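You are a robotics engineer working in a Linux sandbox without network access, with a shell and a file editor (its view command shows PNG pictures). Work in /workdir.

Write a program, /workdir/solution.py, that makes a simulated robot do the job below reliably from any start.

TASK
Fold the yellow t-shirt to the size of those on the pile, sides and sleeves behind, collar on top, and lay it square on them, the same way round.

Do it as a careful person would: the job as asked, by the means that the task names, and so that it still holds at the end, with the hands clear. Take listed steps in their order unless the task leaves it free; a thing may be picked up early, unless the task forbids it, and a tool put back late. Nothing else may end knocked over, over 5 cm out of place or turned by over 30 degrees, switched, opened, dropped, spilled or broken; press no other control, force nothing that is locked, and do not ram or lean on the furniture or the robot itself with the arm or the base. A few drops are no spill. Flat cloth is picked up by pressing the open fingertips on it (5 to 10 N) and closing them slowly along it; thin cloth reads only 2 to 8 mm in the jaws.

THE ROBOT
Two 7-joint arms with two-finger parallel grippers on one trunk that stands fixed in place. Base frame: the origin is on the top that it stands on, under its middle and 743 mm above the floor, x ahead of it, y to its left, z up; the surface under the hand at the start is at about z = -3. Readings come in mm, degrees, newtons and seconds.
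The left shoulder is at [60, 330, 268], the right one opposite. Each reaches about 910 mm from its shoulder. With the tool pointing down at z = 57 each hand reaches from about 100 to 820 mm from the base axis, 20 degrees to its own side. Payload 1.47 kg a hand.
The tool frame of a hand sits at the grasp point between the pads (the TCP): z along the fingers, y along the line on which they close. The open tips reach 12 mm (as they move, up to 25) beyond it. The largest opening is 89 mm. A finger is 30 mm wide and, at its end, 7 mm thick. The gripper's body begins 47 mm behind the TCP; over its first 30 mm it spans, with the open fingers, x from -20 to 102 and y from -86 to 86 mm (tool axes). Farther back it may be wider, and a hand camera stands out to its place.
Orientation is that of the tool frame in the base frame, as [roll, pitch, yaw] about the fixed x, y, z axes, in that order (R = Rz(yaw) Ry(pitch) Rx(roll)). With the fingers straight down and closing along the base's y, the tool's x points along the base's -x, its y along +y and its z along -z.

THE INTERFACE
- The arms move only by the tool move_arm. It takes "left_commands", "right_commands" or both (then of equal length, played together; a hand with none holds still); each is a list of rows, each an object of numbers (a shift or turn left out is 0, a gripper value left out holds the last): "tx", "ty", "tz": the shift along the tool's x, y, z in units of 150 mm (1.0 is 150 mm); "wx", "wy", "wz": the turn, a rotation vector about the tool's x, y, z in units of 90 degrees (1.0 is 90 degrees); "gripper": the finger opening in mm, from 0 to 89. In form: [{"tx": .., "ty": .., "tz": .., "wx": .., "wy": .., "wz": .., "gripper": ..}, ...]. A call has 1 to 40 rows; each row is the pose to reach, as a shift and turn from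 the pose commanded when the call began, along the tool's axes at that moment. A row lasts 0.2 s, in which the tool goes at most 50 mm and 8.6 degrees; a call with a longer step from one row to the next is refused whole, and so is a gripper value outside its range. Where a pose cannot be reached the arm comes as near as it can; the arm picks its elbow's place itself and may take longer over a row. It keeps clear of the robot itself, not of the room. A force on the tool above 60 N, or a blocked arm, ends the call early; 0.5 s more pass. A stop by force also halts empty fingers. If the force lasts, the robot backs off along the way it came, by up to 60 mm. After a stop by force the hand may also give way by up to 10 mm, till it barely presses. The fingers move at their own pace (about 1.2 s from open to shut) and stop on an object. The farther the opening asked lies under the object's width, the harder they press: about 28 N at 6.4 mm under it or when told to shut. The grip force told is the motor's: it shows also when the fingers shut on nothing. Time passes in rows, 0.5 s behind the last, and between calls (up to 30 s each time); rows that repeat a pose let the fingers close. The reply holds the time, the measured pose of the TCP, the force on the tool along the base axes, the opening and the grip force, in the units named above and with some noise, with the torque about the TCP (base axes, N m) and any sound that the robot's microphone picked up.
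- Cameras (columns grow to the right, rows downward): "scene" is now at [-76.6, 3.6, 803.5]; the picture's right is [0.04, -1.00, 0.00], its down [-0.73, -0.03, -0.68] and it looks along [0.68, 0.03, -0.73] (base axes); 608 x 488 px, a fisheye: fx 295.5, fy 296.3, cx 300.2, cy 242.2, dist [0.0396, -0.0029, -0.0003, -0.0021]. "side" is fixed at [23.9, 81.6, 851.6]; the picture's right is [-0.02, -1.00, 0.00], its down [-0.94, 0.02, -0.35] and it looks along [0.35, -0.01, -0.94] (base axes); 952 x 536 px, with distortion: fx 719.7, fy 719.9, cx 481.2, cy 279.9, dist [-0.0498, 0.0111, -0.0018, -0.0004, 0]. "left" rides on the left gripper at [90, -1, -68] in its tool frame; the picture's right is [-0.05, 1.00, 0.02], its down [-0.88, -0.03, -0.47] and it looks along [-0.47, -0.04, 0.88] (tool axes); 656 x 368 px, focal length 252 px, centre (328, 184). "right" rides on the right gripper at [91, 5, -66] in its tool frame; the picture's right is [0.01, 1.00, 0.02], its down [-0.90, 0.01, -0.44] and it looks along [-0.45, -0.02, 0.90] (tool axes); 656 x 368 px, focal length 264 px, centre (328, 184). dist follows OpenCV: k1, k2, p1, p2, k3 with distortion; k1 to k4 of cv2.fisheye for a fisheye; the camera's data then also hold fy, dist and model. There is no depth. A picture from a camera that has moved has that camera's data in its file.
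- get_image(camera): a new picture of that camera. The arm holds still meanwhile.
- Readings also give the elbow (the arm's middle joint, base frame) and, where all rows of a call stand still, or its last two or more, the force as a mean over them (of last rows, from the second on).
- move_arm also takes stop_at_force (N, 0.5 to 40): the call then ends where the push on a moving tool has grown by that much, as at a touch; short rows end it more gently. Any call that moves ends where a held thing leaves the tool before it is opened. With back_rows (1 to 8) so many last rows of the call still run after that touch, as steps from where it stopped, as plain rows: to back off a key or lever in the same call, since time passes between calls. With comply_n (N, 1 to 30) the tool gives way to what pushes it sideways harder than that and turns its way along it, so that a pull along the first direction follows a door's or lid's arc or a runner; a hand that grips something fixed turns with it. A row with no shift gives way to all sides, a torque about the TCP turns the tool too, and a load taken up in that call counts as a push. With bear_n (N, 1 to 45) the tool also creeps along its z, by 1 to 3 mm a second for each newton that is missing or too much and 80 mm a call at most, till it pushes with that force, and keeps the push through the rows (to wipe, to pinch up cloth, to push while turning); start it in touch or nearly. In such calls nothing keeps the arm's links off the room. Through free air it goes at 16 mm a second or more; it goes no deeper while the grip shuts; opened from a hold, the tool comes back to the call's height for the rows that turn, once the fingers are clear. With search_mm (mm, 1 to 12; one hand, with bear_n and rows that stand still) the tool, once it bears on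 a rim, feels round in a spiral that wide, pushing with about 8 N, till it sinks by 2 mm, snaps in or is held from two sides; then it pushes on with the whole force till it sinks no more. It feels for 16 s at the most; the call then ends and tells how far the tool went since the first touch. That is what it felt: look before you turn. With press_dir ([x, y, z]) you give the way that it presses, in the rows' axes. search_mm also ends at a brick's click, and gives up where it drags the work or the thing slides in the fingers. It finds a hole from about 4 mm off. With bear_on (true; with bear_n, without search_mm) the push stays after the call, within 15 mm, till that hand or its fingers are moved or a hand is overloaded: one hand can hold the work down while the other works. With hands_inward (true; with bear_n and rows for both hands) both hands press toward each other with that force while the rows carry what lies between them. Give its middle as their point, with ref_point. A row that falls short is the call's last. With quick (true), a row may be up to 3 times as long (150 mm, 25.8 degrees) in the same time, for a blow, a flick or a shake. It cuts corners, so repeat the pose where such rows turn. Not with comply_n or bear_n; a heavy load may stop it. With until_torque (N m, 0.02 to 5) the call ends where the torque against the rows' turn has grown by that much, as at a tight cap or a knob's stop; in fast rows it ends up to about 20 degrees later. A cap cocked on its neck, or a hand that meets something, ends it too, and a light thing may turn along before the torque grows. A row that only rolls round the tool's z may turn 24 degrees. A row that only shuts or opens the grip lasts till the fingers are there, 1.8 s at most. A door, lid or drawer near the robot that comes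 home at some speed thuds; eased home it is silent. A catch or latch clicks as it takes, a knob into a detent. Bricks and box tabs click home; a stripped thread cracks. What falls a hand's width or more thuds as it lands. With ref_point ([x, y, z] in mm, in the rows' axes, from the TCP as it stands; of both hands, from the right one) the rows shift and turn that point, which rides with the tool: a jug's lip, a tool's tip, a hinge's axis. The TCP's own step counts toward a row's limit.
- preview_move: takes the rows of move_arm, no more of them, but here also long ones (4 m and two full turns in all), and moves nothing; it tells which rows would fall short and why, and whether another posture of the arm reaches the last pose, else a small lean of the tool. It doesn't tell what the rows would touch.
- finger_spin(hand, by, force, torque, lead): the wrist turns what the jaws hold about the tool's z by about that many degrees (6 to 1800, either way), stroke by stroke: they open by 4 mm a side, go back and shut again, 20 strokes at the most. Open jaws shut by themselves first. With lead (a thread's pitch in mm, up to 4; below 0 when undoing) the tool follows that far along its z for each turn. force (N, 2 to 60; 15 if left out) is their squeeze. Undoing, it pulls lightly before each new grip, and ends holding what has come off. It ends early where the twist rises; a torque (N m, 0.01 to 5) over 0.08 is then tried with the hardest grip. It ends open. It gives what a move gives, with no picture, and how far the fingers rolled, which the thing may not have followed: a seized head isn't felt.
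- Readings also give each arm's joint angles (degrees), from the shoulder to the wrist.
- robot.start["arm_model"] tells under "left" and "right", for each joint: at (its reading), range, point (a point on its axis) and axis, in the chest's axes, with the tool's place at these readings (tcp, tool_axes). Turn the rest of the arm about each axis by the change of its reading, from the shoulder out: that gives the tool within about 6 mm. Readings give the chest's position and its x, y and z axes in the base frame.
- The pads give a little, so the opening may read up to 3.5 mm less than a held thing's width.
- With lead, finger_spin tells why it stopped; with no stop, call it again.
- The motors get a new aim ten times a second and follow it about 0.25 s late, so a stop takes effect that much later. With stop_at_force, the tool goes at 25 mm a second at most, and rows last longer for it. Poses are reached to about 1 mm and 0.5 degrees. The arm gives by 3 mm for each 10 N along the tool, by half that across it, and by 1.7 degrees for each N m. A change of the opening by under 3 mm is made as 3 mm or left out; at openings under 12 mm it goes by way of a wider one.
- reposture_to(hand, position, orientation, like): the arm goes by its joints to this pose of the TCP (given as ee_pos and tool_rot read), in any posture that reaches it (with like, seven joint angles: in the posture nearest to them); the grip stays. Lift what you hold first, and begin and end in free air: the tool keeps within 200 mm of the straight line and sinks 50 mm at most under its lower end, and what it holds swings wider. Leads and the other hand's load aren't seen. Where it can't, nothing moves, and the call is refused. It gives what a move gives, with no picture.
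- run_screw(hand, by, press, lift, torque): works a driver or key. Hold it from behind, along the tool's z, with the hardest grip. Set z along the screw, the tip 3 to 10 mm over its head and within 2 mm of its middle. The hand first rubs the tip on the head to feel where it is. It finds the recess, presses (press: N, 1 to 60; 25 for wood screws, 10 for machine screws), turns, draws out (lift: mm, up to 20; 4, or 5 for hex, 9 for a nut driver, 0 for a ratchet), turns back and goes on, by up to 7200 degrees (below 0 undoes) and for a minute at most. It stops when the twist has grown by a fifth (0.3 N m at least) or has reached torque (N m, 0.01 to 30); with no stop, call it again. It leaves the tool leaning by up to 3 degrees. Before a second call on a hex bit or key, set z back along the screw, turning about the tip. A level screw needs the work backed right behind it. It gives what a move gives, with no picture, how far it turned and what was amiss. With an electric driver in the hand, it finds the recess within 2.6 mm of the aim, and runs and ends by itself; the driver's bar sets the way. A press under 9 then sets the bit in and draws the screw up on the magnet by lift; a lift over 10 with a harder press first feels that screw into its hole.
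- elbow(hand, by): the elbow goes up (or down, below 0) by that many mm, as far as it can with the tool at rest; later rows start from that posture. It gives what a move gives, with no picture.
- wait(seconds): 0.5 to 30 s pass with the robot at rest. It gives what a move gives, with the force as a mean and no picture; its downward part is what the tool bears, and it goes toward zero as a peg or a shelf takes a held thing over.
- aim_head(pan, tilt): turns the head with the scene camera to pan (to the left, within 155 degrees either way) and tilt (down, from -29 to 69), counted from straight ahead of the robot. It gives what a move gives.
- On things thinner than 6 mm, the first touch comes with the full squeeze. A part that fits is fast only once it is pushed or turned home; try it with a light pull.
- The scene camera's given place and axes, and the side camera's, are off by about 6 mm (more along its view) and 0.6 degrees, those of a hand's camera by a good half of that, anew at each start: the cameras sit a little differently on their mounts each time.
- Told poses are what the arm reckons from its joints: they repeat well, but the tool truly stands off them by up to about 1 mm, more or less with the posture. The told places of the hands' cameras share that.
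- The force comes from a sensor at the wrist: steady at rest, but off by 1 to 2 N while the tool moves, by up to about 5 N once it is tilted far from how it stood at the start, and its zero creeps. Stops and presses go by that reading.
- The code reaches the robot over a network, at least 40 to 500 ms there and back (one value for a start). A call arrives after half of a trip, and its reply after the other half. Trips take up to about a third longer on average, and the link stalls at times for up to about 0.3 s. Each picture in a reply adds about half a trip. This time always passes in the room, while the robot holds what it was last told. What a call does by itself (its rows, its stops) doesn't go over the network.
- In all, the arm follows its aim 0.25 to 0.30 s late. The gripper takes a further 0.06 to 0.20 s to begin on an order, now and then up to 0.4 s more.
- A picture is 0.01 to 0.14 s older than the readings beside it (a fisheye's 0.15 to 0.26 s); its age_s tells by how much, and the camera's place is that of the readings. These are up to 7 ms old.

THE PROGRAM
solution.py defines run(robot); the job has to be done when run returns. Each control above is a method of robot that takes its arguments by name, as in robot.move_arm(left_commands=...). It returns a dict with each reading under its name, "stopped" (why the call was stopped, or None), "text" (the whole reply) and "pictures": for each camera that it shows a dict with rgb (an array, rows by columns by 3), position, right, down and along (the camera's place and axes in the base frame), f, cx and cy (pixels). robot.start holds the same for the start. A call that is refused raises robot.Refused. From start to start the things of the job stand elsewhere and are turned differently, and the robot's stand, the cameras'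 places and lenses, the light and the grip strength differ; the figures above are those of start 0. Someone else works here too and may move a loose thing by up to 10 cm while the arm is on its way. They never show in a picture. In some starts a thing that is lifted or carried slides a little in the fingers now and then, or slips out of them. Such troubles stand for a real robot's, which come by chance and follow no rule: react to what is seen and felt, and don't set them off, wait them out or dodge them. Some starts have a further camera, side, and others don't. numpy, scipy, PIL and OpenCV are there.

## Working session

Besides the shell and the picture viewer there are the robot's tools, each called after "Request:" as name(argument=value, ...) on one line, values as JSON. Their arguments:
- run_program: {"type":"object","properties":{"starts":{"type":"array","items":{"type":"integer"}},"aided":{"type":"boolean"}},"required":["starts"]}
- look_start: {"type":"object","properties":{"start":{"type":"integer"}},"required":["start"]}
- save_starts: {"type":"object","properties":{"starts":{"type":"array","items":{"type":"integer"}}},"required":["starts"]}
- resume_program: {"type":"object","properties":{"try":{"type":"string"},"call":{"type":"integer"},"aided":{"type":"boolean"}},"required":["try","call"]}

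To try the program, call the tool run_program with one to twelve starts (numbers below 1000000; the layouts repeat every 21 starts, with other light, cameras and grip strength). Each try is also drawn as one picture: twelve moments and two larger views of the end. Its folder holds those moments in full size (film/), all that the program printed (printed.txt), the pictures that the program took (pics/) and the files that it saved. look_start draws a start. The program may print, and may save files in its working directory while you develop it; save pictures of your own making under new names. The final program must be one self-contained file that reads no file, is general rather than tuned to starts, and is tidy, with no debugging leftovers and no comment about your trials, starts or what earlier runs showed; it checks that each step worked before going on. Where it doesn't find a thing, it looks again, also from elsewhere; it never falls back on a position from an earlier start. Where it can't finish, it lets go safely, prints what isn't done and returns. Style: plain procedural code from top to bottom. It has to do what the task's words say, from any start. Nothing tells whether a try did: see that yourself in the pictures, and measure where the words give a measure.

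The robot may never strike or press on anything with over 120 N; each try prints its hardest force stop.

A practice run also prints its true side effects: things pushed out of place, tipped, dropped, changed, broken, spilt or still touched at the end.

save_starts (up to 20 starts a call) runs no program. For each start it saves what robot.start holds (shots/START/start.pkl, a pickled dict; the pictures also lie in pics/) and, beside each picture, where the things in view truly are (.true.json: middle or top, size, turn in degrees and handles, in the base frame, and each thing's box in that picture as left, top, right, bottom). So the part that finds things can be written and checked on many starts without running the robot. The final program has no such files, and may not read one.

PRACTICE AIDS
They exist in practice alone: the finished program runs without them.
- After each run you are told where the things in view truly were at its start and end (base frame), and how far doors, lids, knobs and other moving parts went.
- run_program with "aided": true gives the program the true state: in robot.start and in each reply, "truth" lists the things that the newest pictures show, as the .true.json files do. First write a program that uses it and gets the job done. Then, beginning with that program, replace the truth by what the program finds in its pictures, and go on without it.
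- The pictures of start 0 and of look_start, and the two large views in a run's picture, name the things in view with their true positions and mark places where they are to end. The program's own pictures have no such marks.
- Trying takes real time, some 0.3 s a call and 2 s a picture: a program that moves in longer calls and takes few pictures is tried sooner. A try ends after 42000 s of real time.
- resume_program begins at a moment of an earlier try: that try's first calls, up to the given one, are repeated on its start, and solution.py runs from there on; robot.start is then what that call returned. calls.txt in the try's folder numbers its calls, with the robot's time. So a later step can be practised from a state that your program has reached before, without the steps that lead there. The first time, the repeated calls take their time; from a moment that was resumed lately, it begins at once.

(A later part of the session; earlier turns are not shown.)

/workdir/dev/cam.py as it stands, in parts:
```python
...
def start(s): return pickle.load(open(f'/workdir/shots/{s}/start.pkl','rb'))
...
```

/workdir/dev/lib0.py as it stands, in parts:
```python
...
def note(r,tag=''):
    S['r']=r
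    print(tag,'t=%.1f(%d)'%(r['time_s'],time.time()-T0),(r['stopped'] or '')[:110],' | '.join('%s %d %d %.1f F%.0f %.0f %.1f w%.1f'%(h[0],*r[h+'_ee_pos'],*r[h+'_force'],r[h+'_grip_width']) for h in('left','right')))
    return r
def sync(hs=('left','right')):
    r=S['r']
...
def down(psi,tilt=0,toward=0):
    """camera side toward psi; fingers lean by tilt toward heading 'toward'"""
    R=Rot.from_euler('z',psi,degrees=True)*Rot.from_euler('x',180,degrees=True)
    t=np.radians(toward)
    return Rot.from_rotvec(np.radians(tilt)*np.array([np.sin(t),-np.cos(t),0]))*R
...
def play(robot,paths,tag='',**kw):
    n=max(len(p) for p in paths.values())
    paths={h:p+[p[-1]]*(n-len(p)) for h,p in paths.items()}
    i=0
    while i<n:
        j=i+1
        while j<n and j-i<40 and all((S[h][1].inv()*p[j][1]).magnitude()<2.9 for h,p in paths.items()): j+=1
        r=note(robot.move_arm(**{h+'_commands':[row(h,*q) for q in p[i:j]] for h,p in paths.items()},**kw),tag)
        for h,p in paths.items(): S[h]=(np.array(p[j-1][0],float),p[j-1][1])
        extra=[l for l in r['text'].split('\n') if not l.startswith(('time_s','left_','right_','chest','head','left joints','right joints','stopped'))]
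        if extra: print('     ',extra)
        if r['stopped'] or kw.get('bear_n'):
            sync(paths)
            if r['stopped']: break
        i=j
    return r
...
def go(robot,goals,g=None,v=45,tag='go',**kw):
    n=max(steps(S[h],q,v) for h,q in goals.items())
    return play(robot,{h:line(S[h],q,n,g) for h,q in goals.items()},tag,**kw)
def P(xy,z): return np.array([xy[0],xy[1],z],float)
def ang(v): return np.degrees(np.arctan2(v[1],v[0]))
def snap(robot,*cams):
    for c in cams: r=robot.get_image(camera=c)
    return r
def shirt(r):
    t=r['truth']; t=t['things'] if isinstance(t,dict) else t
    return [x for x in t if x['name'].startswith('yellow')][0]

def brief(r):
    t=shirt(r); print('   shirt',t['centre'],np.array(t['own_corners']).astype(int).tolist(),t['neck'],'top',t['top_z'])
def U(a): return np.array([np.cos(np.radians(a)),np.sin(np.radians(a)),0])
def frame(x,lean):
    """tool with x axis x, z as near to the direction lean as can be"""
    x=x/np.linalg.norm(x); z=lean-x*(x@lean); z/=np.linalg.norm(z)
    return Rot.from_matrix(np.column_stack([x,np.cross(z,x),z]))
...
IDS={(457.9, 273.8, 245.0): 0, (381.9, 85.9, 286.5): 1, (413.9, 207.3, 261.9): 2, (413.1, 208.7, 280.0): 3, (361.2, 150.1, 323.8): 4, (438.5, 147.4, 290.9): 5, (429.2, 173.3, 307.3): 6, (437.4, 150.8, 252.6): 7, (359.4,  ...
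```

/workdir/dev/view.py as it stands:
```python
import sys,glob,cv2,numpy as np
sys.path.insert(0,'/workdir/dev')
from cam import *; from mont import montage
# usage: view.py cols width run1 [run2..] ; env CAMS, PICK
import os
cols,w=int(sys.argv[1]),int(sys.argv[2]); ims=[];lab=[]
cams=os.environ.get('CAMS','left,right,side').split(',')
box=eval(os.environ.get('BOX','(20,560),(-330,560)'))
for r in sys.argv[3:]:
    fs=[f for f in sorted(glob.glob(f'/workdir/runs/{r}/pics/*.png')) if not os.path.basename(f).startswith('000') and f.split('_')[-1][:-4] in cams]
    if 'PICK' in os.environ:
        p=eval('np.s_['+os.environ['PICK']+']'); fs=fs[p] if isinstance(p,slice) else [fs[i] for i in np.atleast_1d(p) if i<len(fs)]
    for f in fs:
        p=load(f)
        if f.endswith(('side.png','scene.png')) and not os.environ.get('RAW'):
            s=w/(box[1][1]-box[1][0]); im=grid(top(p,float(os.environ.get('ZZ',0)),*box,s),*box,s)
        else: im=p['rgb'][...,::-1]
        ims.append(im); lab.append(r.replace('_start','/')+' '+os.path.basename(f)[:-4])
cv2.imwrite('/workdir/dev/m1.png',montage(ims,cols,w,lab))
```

View /workdir/dev/m1.png

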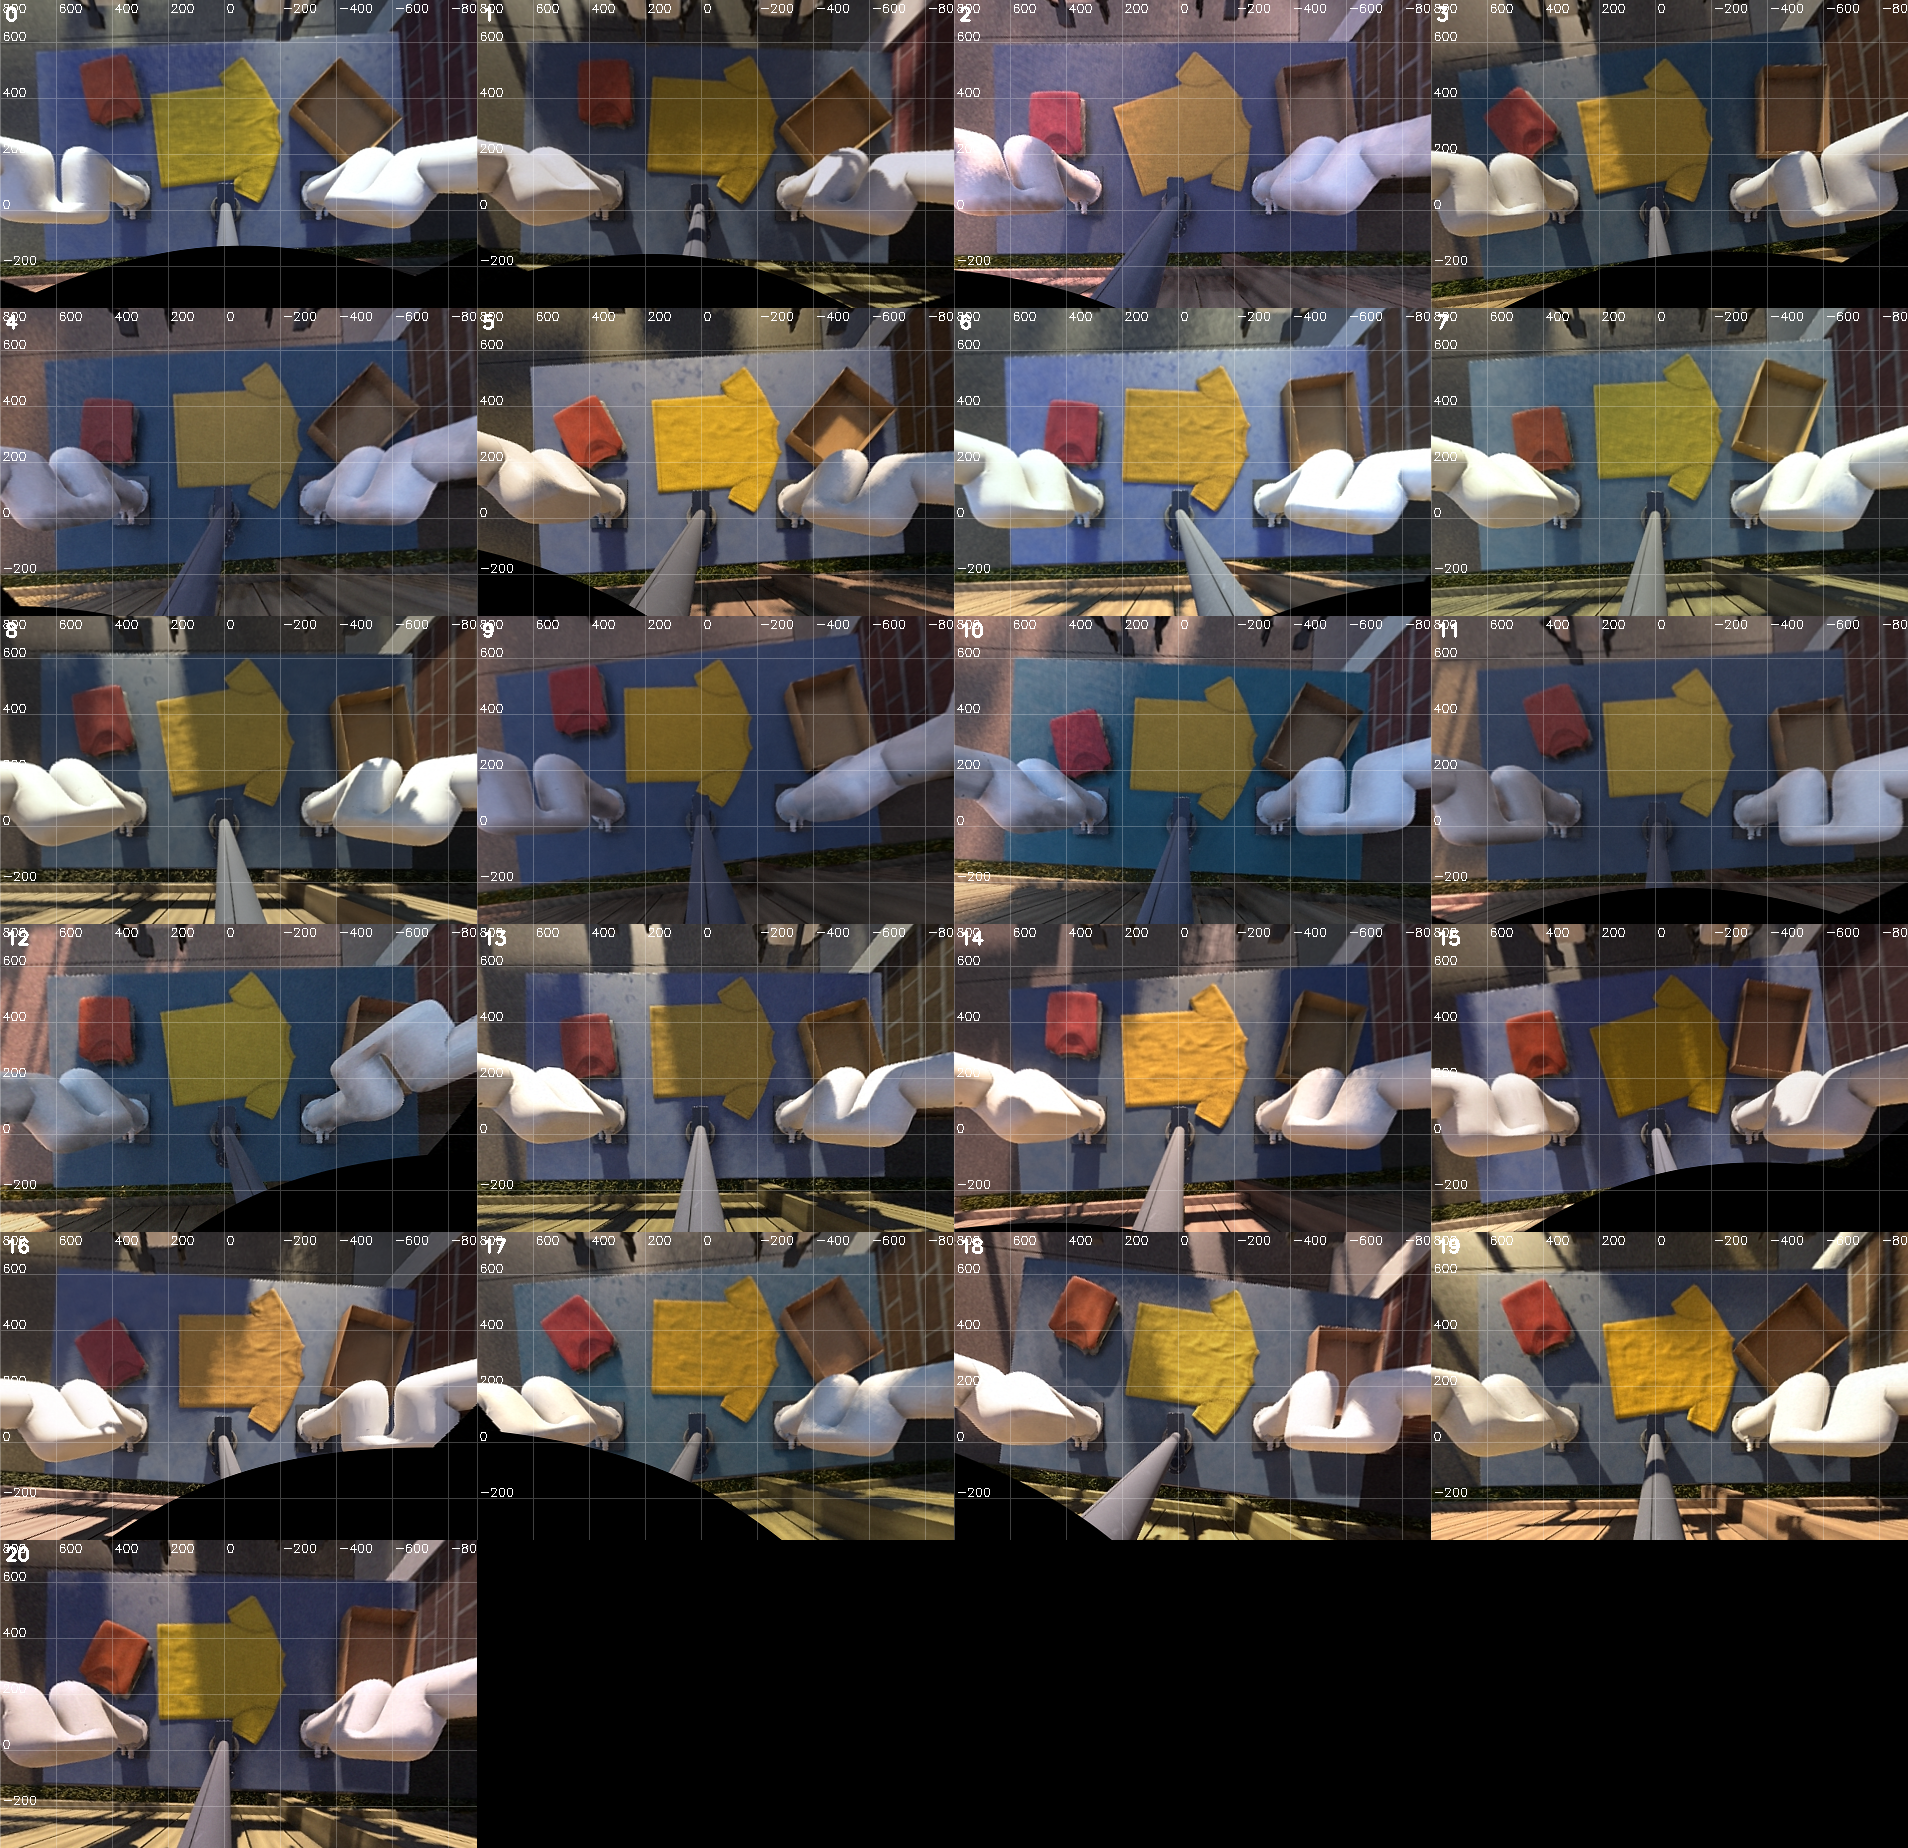

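```bash
cd /workdir; python3 - <<'E'
s=open('dev/lib0.py').read()
s=s.replace("S={};","""import builtins
def print(*a):
    with open('log.txt','a') as f: builtins.print(*a,file=f)
S={};""",1)
s=s.replace("""    return r
def sync""","""    print('   J',*[np.round(r[h+k]).astype(int).tolist() for h in H for k in('_joint angles','_elbow')])
    return r
def sync""",1)
s=s.replace("if r['stopped'] or kw.get('bear_n'):","if r['stopped'] or kw.get('bear_n') or 'out of reach' in r['text']:")
s+='''
def unit(a): return a/np.linalg.norm(a)
def at_tip(tip,R,g=None): return (tip-R.apply([0,0,24]),R,g)
def tip_of(h): return S[h][0]+S[h][1].apply([0,0,24])
def pinch(robot,G,X,W,top=0,N=7):
    go(robot,{h:(G[h]+Z*(80+top),frame(X[h],-Z)) for h in G},g=W)
    go(robot,{h:(G[h]+Z*(30+top),frame(X[h],-Z)) for h in G},v=20)
    play(robot,{h:[(*S[h],None)]*(5+top//3) for h in G},'bear',bear_n=N)
    play(robot,{h:[(*S[h],g) for g in list(range(W-9,14,-9))+[0]] for h in G},'shut',bear_n=N)
def side_fold(robot,o,u,v,sg,L,tilt,f0,f1,goal=None,along=30):
    # sg=+1 far side; fold line from f0 at the hem to f1 at the neck
    W=L+10
    n=v*sg
    cuff=unit(91*u+56*n); nc=unit(91*n-56*u)
    edge={'left':(o+u*17+n*166,n),'right':(o+u*340+n*261-cuff*along,nc)}
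    X={'left':u,'right':-cuff}
    pinch(robot,{h:e-m*(L-W/2) for h,(e,m) in edge.items()},X,W)
    M={h:np.array([(e-m*L-o)@u,(e-m*L-o)@n]) for h,(e,m) in edge.items()}
    if goal:
        o,u,v=goal; n=v*sg; X={'left':u,'right':-unit(91*u+56*n)}
        go(robot,{h:(S[h][0]+Z*8,S[h][1]) for h in H})
        go(robot,{h:at_tip(o+u*M[h][0]+n*M[h][1]+Z*10,frame(X[h],-Z)) for h in H},v=15,tag='pull')
        brief(snap(robot,'side'))
    else:
        o=o+n*W/2*.9
    a=unit(u*440+n*(f1-f0)); b=unit(n-a*(a@n)); o2=o+n*f0
    def arc(h,n_):
        d=o+u*M[h][0]+n*M[h][1]-o2; uu,vv=d@a,d@b
        out=[]
        for t in np.linspace(0,np.pi,n_+1)[1:]:
            r=vv-6*t/np.pi
            tip=o2+a*uu+b*r*np.cos(t)+Z*(5+r*np.sin(t)*.85+10*t/np.pi)
            k=np.radians(tilt)*np.clip((t-np.radians(50))/np.radians(110),0,1)
            out.append(at_tip(tip,frame(Rot.from_rotvec(a*t*sg).apply(X[h]),-Z*np.cos(k)+b*np.sin(k))))
        return out
    play(robot,{h:arc(h,24) for h in H},'arc')
    play(robot,{h:[(S[h][0]+Z*5,S[h][1],18)]*2 for h in H},'open')
    go(robot,{h:(S[h][0]-b*30+Z*10,S[h][1]) for h in H},v=10)
    go(robot,{'left':(P((400,170),230),down(270)),'right':(P((400,-170),230),down(90))})
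    return o
def true_frame(r,z0=None):
    t=shirt(r); c=np.array(t['own_corners']); c[:,2]=t['centre'][2]-2
    o=(c[0]+c[1])/2; v=unit(c[1]-c[0]); return o,np.cross(v,Z),v
def park(robot):
    go(robot,{'left':(P((420,300),280),down(270)),'right':(P((420,-300),280),down(90))})
    brief(snap(robot,'side'))
'''
open('dev/lib0.py','w').write(s)
E
cat > dev/e3.py <<'E'
def run(robot):
    note(robot.start); sync()
    sid=IDS[tuple(robot.start['left_ee_pos'])]
    L,tilt,along,B,t2={5:(25,40,30,35,40),6:(20,20,22,25,20),11:(30,40,40,45,40),19:(25,0,30,35,0),12:(25,30,50,25,40),4:(30,30,22,35,20)}[sid]
    o,u,v=true_frame(robot.start); brief(robot.start); z0=o[2]
    robot.aim_head(pan=0,tilt=62)
    th=np.clip(ang(v),-3,3); v2=U(th); u2=np.cross(v2,Z)
    mid=o+u*225; mid[0]=435; mid[1]=max(mid[1],-25); o2=mid-u2*225
    side_fold(robot,o,u,v,1,L,tilt,80,90,(o2,u2,v2),along)
    park(robot); r=snap(robot,'scene')
    c=np.array(shirt(r)['own_corners']); c[:,2]=z0
    u=U(ang(c[3]-c[0])+np.degrees(np.arctan2(252-166.5,345.5))); v=np.cross(Z,u); o=c[0]+v*166.5
    print('frame',o,ang(v),'planned',o2,th)
    go(robot,{'left':(P((320,170),200),down(270)),'right':(P((300,-130),200),down(70))})
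    o=side_fold(robot,o,u,v,-1,L,tilt,80,90,None,along)
    park(robot); r=snap(robot,'scene')
    W=B+12
    go(robot,{'left':(P((350,500),280),down(330)),'right':(P((420,50),200),down(0))})
    pinch(robot,{'right':o+u*(B-W/2)},{'right':v},W,top=12)
    r=snap(robot,'right','scene'); brief(r)
    o=o-u*W/2
    neck=np.array(shirt(r)['neck']); end=(neck-o)@u-12-B
    c=(B+end)/2; rad=(end-B)/2
    path=[]
    for t in np.linspace(0,np.pi,31)[1:]:
        k=np.radians(t2)*np.clip((t-np.radians(70))/np.radians(100),0,1)
        path.append(at_tip(o+u*(c-rad*np.cos(t))+Z*(5+rad*np.sin(t)*.92+22*t/np.pi),frame(v,-Z*np.cos(k)-u*np.sin(k))))
    play(robot,{'right':path[:15]},'arc'); snap(robot,'side','right')
    play(robot,{'right':path[15:]},'arc'); snap(robot,'right')
    h='right'
    play(robot,{h:[(S[h][0]+Z*5,S[h][1],26)]*2},'open')
    go(robot,{h:(S[h][0]+u*30+Z*20,S[h][1])},v=10)
    go(robot,{h:(S[h][0]+Z*100,down(0))})
    snap(robot,'right')
    park(robot)
E
cat dev/lib0.py dev/e3.py > solution.py
```

```text
(no output)
```

Request:
run_program(starts=[4,5,6,11,12,19], aided=true)

```text
start 4: the program crashed; ended at 43 s after 21 calls; force stops 0; side effects: none; picture: runs/005_start4/film.png
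truly, at the start (base frame, mm): yellow t-shirt middle [279.0, -59.0, -6.0], its own corners (two of the hem, then the upper outer ends) [[101.0, 164.0, -6.0], [434.0, 181.0, -6.0], [537.0, -161.0, -5.0], [33.0, -186.0, -5.0]], the middle of its top edge [289.0, -261.0, -6.0], 100% lying open; folded red t-shirt middle [289.0, 400.0, 23.0], turned 86.0 degrees; folded grey t-shirt middle [278.0, 403.0, 2.0], turned 83.0 degrees; shallow box middle [322.0, -472.0, 22.0], turned 45.0 degrees
truly, at the end (base frame, mm): yellow t-shirt middle [393.0, -34.0, -4.0], its own corners (two of the hem, then the upper outer ends) [[248.0, 189.0, -6.0], [443.0, 199.0, 8.0], [369.0, -139.0, 6.0], [182.0, -161.0, -4.0]], the middle of its top edge [439.0, -234.0, -6.0], 79% lying open; folded red t-shirt middle [289.0, 400.0, 23.0], turned 86.0 degrees; folded grey t-shirt middle [278.0, 403.0, 2.0], turned 83.0 degrees; shallow box middle [322.0, -472.0, 22.0], turned 45.0 degrees
Traceback (most recent call last):
  File "solution.py", line 127, in run
    o=side_fold(robot,o,u,v,-1,L,tilt,80,90,None,along)
  File "solution.py", line 102, in side_fold
    play(robot,{h:arc(h,24) for h in H},'arc')
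    ~~~~^^^^^^^^^^^^^^^^^^^^^^^^^^^^^^^^^^^^^^
  File "solution.py", line 32, in play
    r=note(robot.move_arm(**{h+'_commands':[row(h,*q) for q in p[i:j]] for h,p in paths.items()},**kw),tag)
           ~~~~~~~~~~~~~~^^^^^^^^^^^^^^^^^^^^^^^^^^^^^^^^^^^^^^^^^^^^^^^^^^^^^^^^^^^^^^^^^^^^^^^^^^^^^
Refused: row 1 steps farther than a row can; nothing moved

start 5: the program crashed; ended at 43 s after 21 calls; force stops 0; side effects: pressed on fence with the arm or base; picture: runs/005_start5/film.png
truly, at the start (base frame, mm): yellow t-shirt middle [276.0, -64.0, -5.0], its own corners (two of the hem, then the upper outer ends) [[93.0, 155.0, -5.0], [425.0, 180.0, -5.0], [536.0, -159.0, -4.0], [33.0, -196.0, -4.0]], the middle of its top edge [291.0, -266.0, -5.0], 100% lying open; shallow box middle [321.0, -473.0, 23.0], turned 50.0 degrees; folded red t-shirt middle [292.0, 389.0, 24.0], turned 116.0 degrees; folded grey t-shirt middle [284.0, 381.0, 3.0], turned 114.0 degrees
truly, at the end (base frame, mm): yellow t-shirt middle [395.0, -31.0, -3.0], its own corners (two of the hem, then the upper outer ends) [[253.0, 194.0, -5.0], [436.0, 196.0, 9.0], [367.0, -141.0, 7.0], [184.0, -157.0, -4.0]], the middle of its top edge [441.0, -231.0, -5.0], 78% lying open; folded red t-shirt middle [292.0, 389.0, 24.0], turned 116.0 degrees; folded grey t-shirt middle [284.0, 381.0, 3.0], turned 114.0 degrees; shallow box middle [321.0, -473.0, 23.0], turned 50.0 degrees
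Traceback (most recent call last):
  File "solution.py", line 127, in run
    o=side_fold(robot,o,u,v,-1,L,tilt,80,90,None,along)
  File "solution.py", line 102, in side_fold
    play(robot,{h:arc(h,24) for h in H},'arc')
    ~~~~^^^^^^^^^^^^^^^^^^^^^^^^^^^^^^^^^^^^^^
  File "solution.py", line 32, in play
    r=note(robot.move_arm(**{h+'_commands':[row(h,*q) for q in p[i:j]] for h,p in paths.items()},**kw),tag)
           ~~~~~~~~~~~~~~^^^^^^^^^^^^^^^^^^^^^^^^^^^^^^^^^^^^^^^^^^^^^^^^^^^^^^^^^^^^^^^^^^^^^^^^^^^^^
Refused: row 1 steps farther than a row can; nothing moved

start 6: the program crashed; ended at 33 s after 21 calls; force stops 0; side effects: none; picture: runs/005_start6/film.png
truly, at the start (base frame, mm): yellow t-shirt middle [289.0, -36.0, 0.0], its own corners (two of the hem, then the upper outer ends) [[133.0, 202.0, 0.0], [465.0, 188.0, 0.0], [536.0, -161.0, 1.0], [32.0, -140.0, 1.0]], the middle of its top edge [281.0, -239.0, 0.0], 100% lying open; folded red t-shirt middle [289.0, 369.0, 29.0], turned 83.0 degrees; folded grey t-shirt middle [279.0, 372.0, 8.0], turned 81.0 degrees; shallow box middle [324.0, -490.0, 28.0], turned 98.0 degrees
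truly, at the end (base frame, mm): yellow t-shirt middle [390.0, -62.0, 2.0], its own corners (two of the hem, then the upper outer ends) [[227.0, 145.0, 0.0], [510.0, 181.0, 13.0], [363.0, -139.0, 10.0], [180.0, -201.0, 0.0]], the middle of its top edge [440.0, -261.0, 0.0], 82% lying open; folded red t-shirt middle [289.0, 369.0, 29.0], turned 83.0 degrees; folded grey t-shirt middle [279.0, 372.0, 8.0], turned 81.0 degrees; shallow box middle [324.0, -490.0, 28.0], turned 98.0 degrees
Traceback (most recent call last):
  File "solution.py", line 127, in run
    o=side_fold(robot,o,u,v,-1,L,tilt,80,90,None,along)
  File "solution.py", line 102, in side_fold
    play(robot,{h:arc(h,24) for h in H},'arc')
    ~~~~^^^^^^^^^^^^^^^^^^^^^^^^^^^^^^^^^^^^^^
  File "solution.py", line 32, in play
    r=note(robot.move_arm(**{h+'_commands':[row(h,*q) for q in p[i:j]] for h,p in paths.items()},**kw),tag)
           ~~~~~~~~~~~~~~^^^^^^^^^^^^^^^^^^^^^^^^^^^^^^^^^^^^^^^^^^^^^^^^^^^^^^^^^^^^^^^^^^^^^^^^^^^^^
Refused: row 1 steps farther than a row can; nothing moved

start 11: the program ran to its end; ended at 91 s after 45 calls; force stops 0; side effects: none; picture: runs/005_start11/film.png
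truly, at the start (base frame, mm): yellow t-shirt middle [296.0, -49.0, -2.0], its own corners (two of the hem, then the upper outer ends) [[112.0, 169.0, -2.0], [444.0, 195.0, -2.0], [557.0, -144.0, -1.0], [54.0, -183.0, -1.0]], the middle of its top edge [312.0, -251.0, -2.0], 100% lying open; folded red t-shirt middle [364.0, 346.0, 27.0], turned 110.0 degrees; folded grey t-shirt middle [356.0, 334.0, 6.0], turned 107.0 degrees; shallow box middle [273.0, -520.0, 26.0], turned 101.0 degrees
truly, at the end (base frame, mm): yellow t-shirt middle [393.0, -109.0, 10.0], its own corners (two of the hem, then the upper outer ends) [[418.0, 149.0, 5.0], [368.0, -3.0, 32.0], [469.0, -309.0, 3.0], [462.0, -191.0, 5.0]], the middle of its top edge [402.0, -268.0, -3.0], 33% lying open; folded red t-shirt middle [364.0, 346.0, 27.0], turned 110.0 degrees; folded grey t-shirt middle [356.0, 334.0, 6.0], turned 107.0 degrees; shallow box middle [273.0, -520.0, 26.0], turned 101.0 degrees

start 12: the program ran to its end; ended at 91 s after 45 calls; force stops 0; side effects: none; picture: runs/005_start12/film.png
truly, at the start (base frame, mm): yellow t-shirt middle [297.0, -25.0, -4.0], its own corners (two of the hem, then the upper outer ends) [[99.0, 181.0, -5.0], [429.0, 228.0, -4.0], [563.0, -103.0, -4.0], [63.0, -174.0, -4.0]], the middle of its top edge [325.0, -225.0, -5.0], 100% lying open; folded red t-shirt middle [353.0, 407.0, 25.0], turned 90.0 degrees; folded grey t-shirt middle [343.0, 406.0, 3.0], turned 88.0 degrees; shallow box middle [287.0, -521.0, 23.0], turned 81.0 degrees
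truly, at the end (base frame, mm): yellow t-shirt middle [422.0, -162.0, 6.0], its own corners (two of the hem, then the upper outer ends) [[354.0, -35.0, 3.0], [338.0, 23.0, 11.0], [447.0, -255.0, 4.0], [408.0, -372.0, -4.0]], the middle of its top edge [446.0, -307.0, -5.0], 41% lying open; folded red t-shirt middle [353.0, 407.0, 25.0], turned 90.0 degrees; folded grey t-shirt middle [343.0, 406.0, 3.0], turned 88.0 degrees; shallow box middle [287.0, -521.0, 23.0], turned 81.0 degrees

start 19: the program crashed; ended at 40 s after 21 calls; force stops 0; side effects: none; picture: runs/005_start19/film.png
truly, at the start (base frame, mm): yellow t-shirt middle [280.0, -68.0, -1.0], its own corners (two of the hem, then the upper outer ends) [[84.0, 139.0, -2.0], [414.0, 184.0, -1.0], [545.0, -148.0, 0.0], [45.0, -215.0, 0.0]], the middle of its top edge [307.0, -269.0, -2.0], 100% lying open; shallow box middle [330.0, -453.0, 27.0], turned 41.0 degrees; folded red t-shirt middle [416.0, 399.0, 28.0], turned 115.0 degrees; folded grey t-shirt middle [409.0, 392.0, 7.0], turned 112.0 degrees
truly, at the end (base frame, mm): yellow t-shirt middle [392.0, -31.0, 1.0], its own corners (two of the hem, then the upper outer ends) [[253.0, 195.0, -2.0], [423.0, 196.0, 15.0], [362.0, -148.0, 14.0], [182.0, -155.0, 1.0]], the middle of its top edge [438.0, -231.0, -2.0], 77% lying open; folded red t-shirt middle [416.0, 399.0, 28.0], turned 115.0 degrees; folded grey t-shirt middle [409.0, 392.0, 7.0], turned 112.0 degrees; shallow box middle [330.0, -453.0, 27.0], turned 41.0 degrees
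Traceback (most recent call last):
  File "solution.py", line 127, in run
    o=side_fold(robot,o,u,v,-1,L,tilt,80,90,None,along)
  File "solution.py", line 102, in side_fold
    play(robot,{h:arc(h,24) for h in H},'arc')
    ~~~~^^^^^^^^^^^^^^^^^^^^^^^^^^^^^^^^^^^^^^
  File "solution.py", line 32, in play
    r=note(robot.move_arm(**{h+'_commands':[row(h,*q) for q in p[i:j]] for h,p in paths.items()},**kw),tag)
           ~~~~~~~~~~~~~~^^^^^^^^^^^^^^^^^^^^^^^^^^^^^^^^^^^^^^^^^^^^^^^^^^^^^^^^^^^^^^^^^^^^^^^^^^^^^
Refused: row 1 steps farther than a row can; nothing moved
```

```bash
cd /workdir; cut -c1-200 runs/005_start5/log.txt; for s in 4 6 19 11 12; do echo == $s; grep -E "reach|stopped|^shut|^pull|^arc" runs/005_start$s/log.txt | cut -c1-190 | uniq | head -12; done;  CAMS=side BOX="(130,700),(-340,370)" PICK=0:3 python3 dev/view.py 5 380 005_start{11,12,4,5,6,19}
```

```text
 t=0.0(0)  l 438 147 290.9 F0 0 0.0 w88.8 | r 385 -255 304.4 F0 0 0.0 w88.8
   J [48, -12, -20, 118, -4, 73, -151] [65, 352, 565] [63, -38, -37, 130, -22, 82, -145] [21, -475, 525]
   shirt [276.0, -64.0, -5.0] [[93, 155, -5], [425, 180, -5], [536, -159, -4], [33, -196, -4]] [291.0, -266.0, -5.0] top 2.0
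go t=5.0(2)  l 417 162 73.2 F-1 0 -0.2 w35.3 | r 520 -132 73.3 F0 0 0.0 w34.3
   J [40, 2, -14, 144, 1, 34, -62] [115, 301, 559] [63, 25, -42, 120, 23, 44, -119] [163, -205, 518]
go t=6.3(5)  l 418 162 23.2 F-0 0 -0.3 w35.3 | r 521 -132 23.3 F-0 -0 0.2 w34.3
   J [38, 10, -13, 144, 6, 25, -65] [149, 274, 547] [58, 31, -36, 120, 29, 38, -122] [183, -188, 499]
bear t=8.0(20)  l 419 161 19.3 F-2 1 6.8 w35.6 | r 521 -131 19.2 F-2 -1 7.5 w35.3
   J [38, 11, -12, 144, 6, 25, -65] [152, 272, 545] [58, 31, -35, 120, 29, 38, -123] [186, -186, 496]
shut t=14.7(101)  l 419 161 19.8 F-2 -0 6.3 w3.6 | r 522 -131 19.5 F-2 -0 8.0 w3.6
   J [38, 11, -12, 144, 6, 25, -65] [152, 272, 545] [57, 31, -35, 120, 29, 38, -123] [187, -188, 497]
go t=16.2(118)  l 417 162 23.9 F-0 0 -0.3 w3.6 | r 521 -132 23.5 F-0 0 0.2 w2.3
   J [38, 10, -12, 144, 6, 26, -65] [148, 275, 547] [58, 30, -35, 120, 28, 38, -122] [185, -190, 499]
pull t=18.9(147)  l 564 190 23.6 F-1 -0 -0.2 w3.6 | r 663 -115 22.6 F-0 0 0.0 w2.3
   J [26, 28, -11, 116, 9, 36, -78] [230, 257, 501] [41, 52, -30, 81, 29, 55, -121] [272, -178, 412]
   shirt [430.0, -30.0, -5.0] [[253, 193, -5], [564, 205, -1], [673, -131, 1], [184, -157, -3]] [440.0, -232.0, -5.0] top 11.0
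arc t=24.9(205)  l 434 180 23.5 F-1 0 0.7 w3.6 | r 383 -130 24.0 F-0 1 0.5 w2.3
   J [61, 12, -34, 149, -129, 20, 70] [136, 255, 546] [128, 43, -67, 156, 28, 7, -25] [-33, -130, 468]
open t=26.0(214)  l 433 180 27.5 F-1 -1 0.1 w17.5 | r 383 -131 28.9 F0 0 -0.1 w17.5
   J [61, 11, -35, 149, -128, 19, 68] [133, 260, 548] [129, 43, -68, 156, 28, 8, -26] [-36, -133, 469]
go t=27.5(223)  l 403 177 37.1 F-0 0 0.2 w17.5 | r 353 -133 38.0 F0 0 -0.2 w17.5
   J [63, 3, -34, 156, -121, 24, 62] [113, 290, 558] [141, 43, -74, 160, 29, 12, -23] [-71, -157, 472]
go t=29.6(228)  l 398 170 226.0 F-0 0 -0.5 w17.5 | r 398 -170 225.8 F0 -0 -0.1 w17.5
   J [79, -28, -47, 135, -22, 66, -46] [77, 442, 543] [153, 27, -134, 135, 21, 66, -83] [-13, -251, 546]
go t=31.2(229)  l 418 301 276.0 F-0 0 -0.4 w17.5 | r 419 -299 277.4 F0 0 0.0 w17.5
   J [69, -40, -50, 130, -30, 80, -58] [39, 497, 514] [144, 28, -146, 131, 16, 74, -100] [-4, -247, 547]
   shirt [395.0, -31.0, -3.0] [[253, 194, -5], [436, 196, 9], [367, -141, 7], [184, -157, -4]] [441.0, -231.0, -5.0] top 17.0
frame [419.30431397 202.0700159   -7.        ] 2.778132609959781 planned [423.22440985 199.69164532  -7.        ] 3.0
go t=34.5(233)  l 318 170 195.9 F-0 0 -0.6 w17.5 | r 299 -130 196.4 F0 0 0.1 w17.5
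   J [73, -40, -37, 150, -25, 66, -36] [46, 488, 520] [159, 50, -128, 147, 39, 74, -65] [-117, -217, 479]
go t=37.1(235) stopped in row 3 (right hand): the arm was blocked (upper arm on something outside); the commanded pose is now l 299 172 153.8 F-0 0 -0.5 w34.3 | r 278 -131 151.4 F0 -0 0.1 w34.3
   J [72, -39, -38, 158, -27, 58, -33] [42, 486, 521] [160, 54, -122, 154, 47, 72, -64] [-133, -211, 461]
      ['the right upper arm leant on something, up to 225 N', 'hardest press of base, trunk or arm so far: 222 N', 'stops so far: 1']
go t=38.5(236) stopped in row 4 (right hand): the arm was blocked (upper arm on something outside); the commanded pose is now l 288 174 118.1 F-0 0 -1.2 w34.3 | r 259 -132 117.6 F0 -0 -0.1 w34.3
   J [71, -36, -39, 162, -29, 51, -32] [45, 472, 529] [162, 56, -118, 158, 53, 68, -61] [-143, -216, 454]
      ['the right upper arm leant on something, up to 64 N', 'hardest press of base, trunk or arm so far: 222 N', 'stops so far: 2']
bear t=40.3(237)  l 289 173 103.7 F-0 0 -0.1 w34.3 | r 259 -132 103.7 F0 -0 0.3 w34.3
   J [71, -33, -40, 163, -29, 47, -32] [51, 461, 535] [162, 54, -115, 159, 55, 66, -62] [-139, -214, 457]
      ['the right upper arm leant on something, up to 13 N', 'hardest press of base, trunk or arm so far: 222 N', 'stops so far: 2']
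shut t=42.2(238)  l 289 173 98.4 F-0 -0 -0.1 w0.0 | r 259 -132 99.3 F0 0 0.1 w0.0
   J [71, -32, -41, 164, -29, 46, -33] [53, 457, 537] [161, 54, -114, 160, 56, 65, -62] [-137, -213, 458]
      ['hardest press of base, trunk or arm so far: 222 N', 'stops so far: 2']
== 4
shut t=14.7(95)  l 425 162 18.9 F-2 -1 7.0 w2.9 | r 525 -140 18.4 F-2 -2 7.6 w4.1
pull t=18.4(134)  l 559 189 23.7 F-0 -0 0.2 w2.9 | r 662 -126 22.9 F0 -0 -0.2 w3.1
arc t=24.2(188)  l 442 181 25.6 F-0 0 -0.2 w2.9 | r 387 -140 24.8 F-0 -0 0.2 w3.1
go t=37.1(218) stopped in row 3 (right hand): the arm was blocked (upper arm on something outside); the commanded pose is now l 305 169 166.6 F0 -0 0.1 w39.6 | r 285 -132 165.1 F0 -0 -0.2 w4
go t=38.5(219) stopped in row 4 (right hand): the arm was blocked (upper arm on something outside); the commanded pose is now l 295 170 135.6 F-0 -0 0.2 w39.6 | r 269 -137 134.7 F-0 0 -0.4 w
shut t=42.3(222)  l 295 170 116.2 F-0 0 0.0 w0.0 | r 268 -137 112.8 F0 -0 0.0 w0.0
== 6
shut t=9.3(41)  l 460 170 24.7 F-1 0 6.4 w0.0 | r 531 -138 24.3 F-2 -0 7.8 w1.9
pull t=12.6(69)  l 589 177 28.5 F0 0 0.1 w0.0 | r 662 -142 28.9 F0 0 0.2 w1.9
arc t=18.2(131)  l 454 180 32.0 F0 1 0.2 w0.0 | r 372 -133 32.7 F-0 -0 0.4 w1.9
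go t=27.9(157) stopped in row 3 (right hand): the arm was blocked (upper arm on something outside); the commanded pose is now l 305 163 177.7 F0 -0 0.3 w30.0 | r 292 -138 175.4 F-0 0 0.2 w30
go t=29.1(158) stopped in row 4 (right hand): the arm was blocked (upper arm on something outside); the commanded pose is now l 294 158 153.2 F0 1 0.1 w30.0 | r 277 -148 151.2 F-0 0 0.6 w29.
shut t=32.6(161)  l 294 158 133.7 F0 0 0.7 w0.0 | r 277 -148 133.3 F0 0 0.2 w0.0
== 19
shut t=15.7(100)  l 409 165 23.6 F-1 -1 6.9 w3.7 | r 531 -121 23.8 F-0 0 6.9 w4.0
pull t=19.3(139)  l 563 191 27.7 F0 -0 0.2 w3.7 | r 662 -115 26.8 F0 1 0.2 w3.1
arc t=24.9(193)  l 448 181 33.2 F0 -0 0.7 w3.7 | r 395 -136 32.1 F0 0 0.5 w3.1
go t=33.7(221) stopped in row 3 (right hand): the arm was blocked (upper arm on something outside); the commanded pose is now l 308 170 172.6 F0 -0 1.4 w34.7 | r 280 -130 172.2 F1 -0 0.2 w35
go t=35.5(222) stopped in row 3 (right hand): the arm was blocked (upper arm on something outside); the commanded pose is now l 304 171 162.5 F0 0 0.1 w34.7 | r 289 -133 162.8 F0 0 0.1 w35.3
shut t=39.4(225)  l 304 171 138.9 F0 0 0.0 w0.0 | r 289 -133 141.2 F1 -0 0.3 w0.0
== 11
shut t=13.9(100)  l 435 176 23.2 F-2 -0 7.3 w4.4 | r 533 -109 23.3 F-1 -0 6.3 w4.8
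pull t=17.8(143)  l 559 189 27.6 F-0 -1 0.1 w2.4 | r 653 -110 25.5 F-0 0 0.0 w4.4
arc t=23.4(199)  l 438 181 26.4 F0 0 -0.8 w2.4 | r 393 -123 27.5 F0 -0 0.7 w4.4
shut t=44.9(342)  l 300 146 23.5 F0 0 6.5 w4.0 | r 199 -138 22.4 F-0 -2 14.7 w3.6
arc t=50.3(394)  l 420 135 26.9 F-1 0 0.2 w3.2 | r 455 -170 29.0 F1 0 2.3 w3.6
shut t=74.8(452) stopped in row 3 (right hand): the held thing left the tool; the commanded pose is now the measured one l 349 500 278.4 F-0 -1 -0.1 w18.0 | r 436 137 20.1 F-0 -0 1.3 w29.2
arc t=78.8(457)  l 349 500 278.4 F-0 -1 0.0 w18.0 | r 422 -40 195.2 F0 0 0.3 w29.2
arc t=82.8(463)  l 349 500 278.4 F-0 -0 0.1 w18.0 | r 406 -226 40.4 F0 0 0.3 w29.2
== 12
shut t=10.7(51)  l 424 210 20.5 F-2 1 7.6 w4.0 | r 533 -60 20.0 F-1 -1 7.1 w3.6
pull t=14.2(144)  l 564 196 25.3 F0 0 0.2 w4.0 | r 651 -94 23.6 F-0 0 -0.3 w3.3
arc t=19.9(274)  l 437 187 26.6 F-0 -0 1.3 w4.0 | r 395 -107 27.2 F0 -0 0.5 w3.3
shut t=40.5(395)  l 263 182 20.6 F1 0 8.2 w2.6 | r 205 -104 19.9 F2 -1 7.2 w2.3
arc t=46.0(446)  l 389 185 26.6 F0 0 0.0 w2.3 | r 459 -103 28.3 F0 -1 0.3 w2.3
shut t=73.9(505) stopped in row 3 (right hand): the held thing left the tool; the commanded pose is now the measured one l 349 499 277.8 F0 0 0.2 w17.5 | r 403 200 17.6 F-0 -0 -0.2 w0.0
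arc t=78.0(509)  l 349 499 277.8 F0 0 0.3 w17.5 | r 414 -38 251.2 F0 0 -0.1 w0.0
arc t=82.0(516)  l 349 499 277.8 F0 0 0.2 w17.5 | r 426 -286 39.9 F-0 0 0.4 w0.0
```

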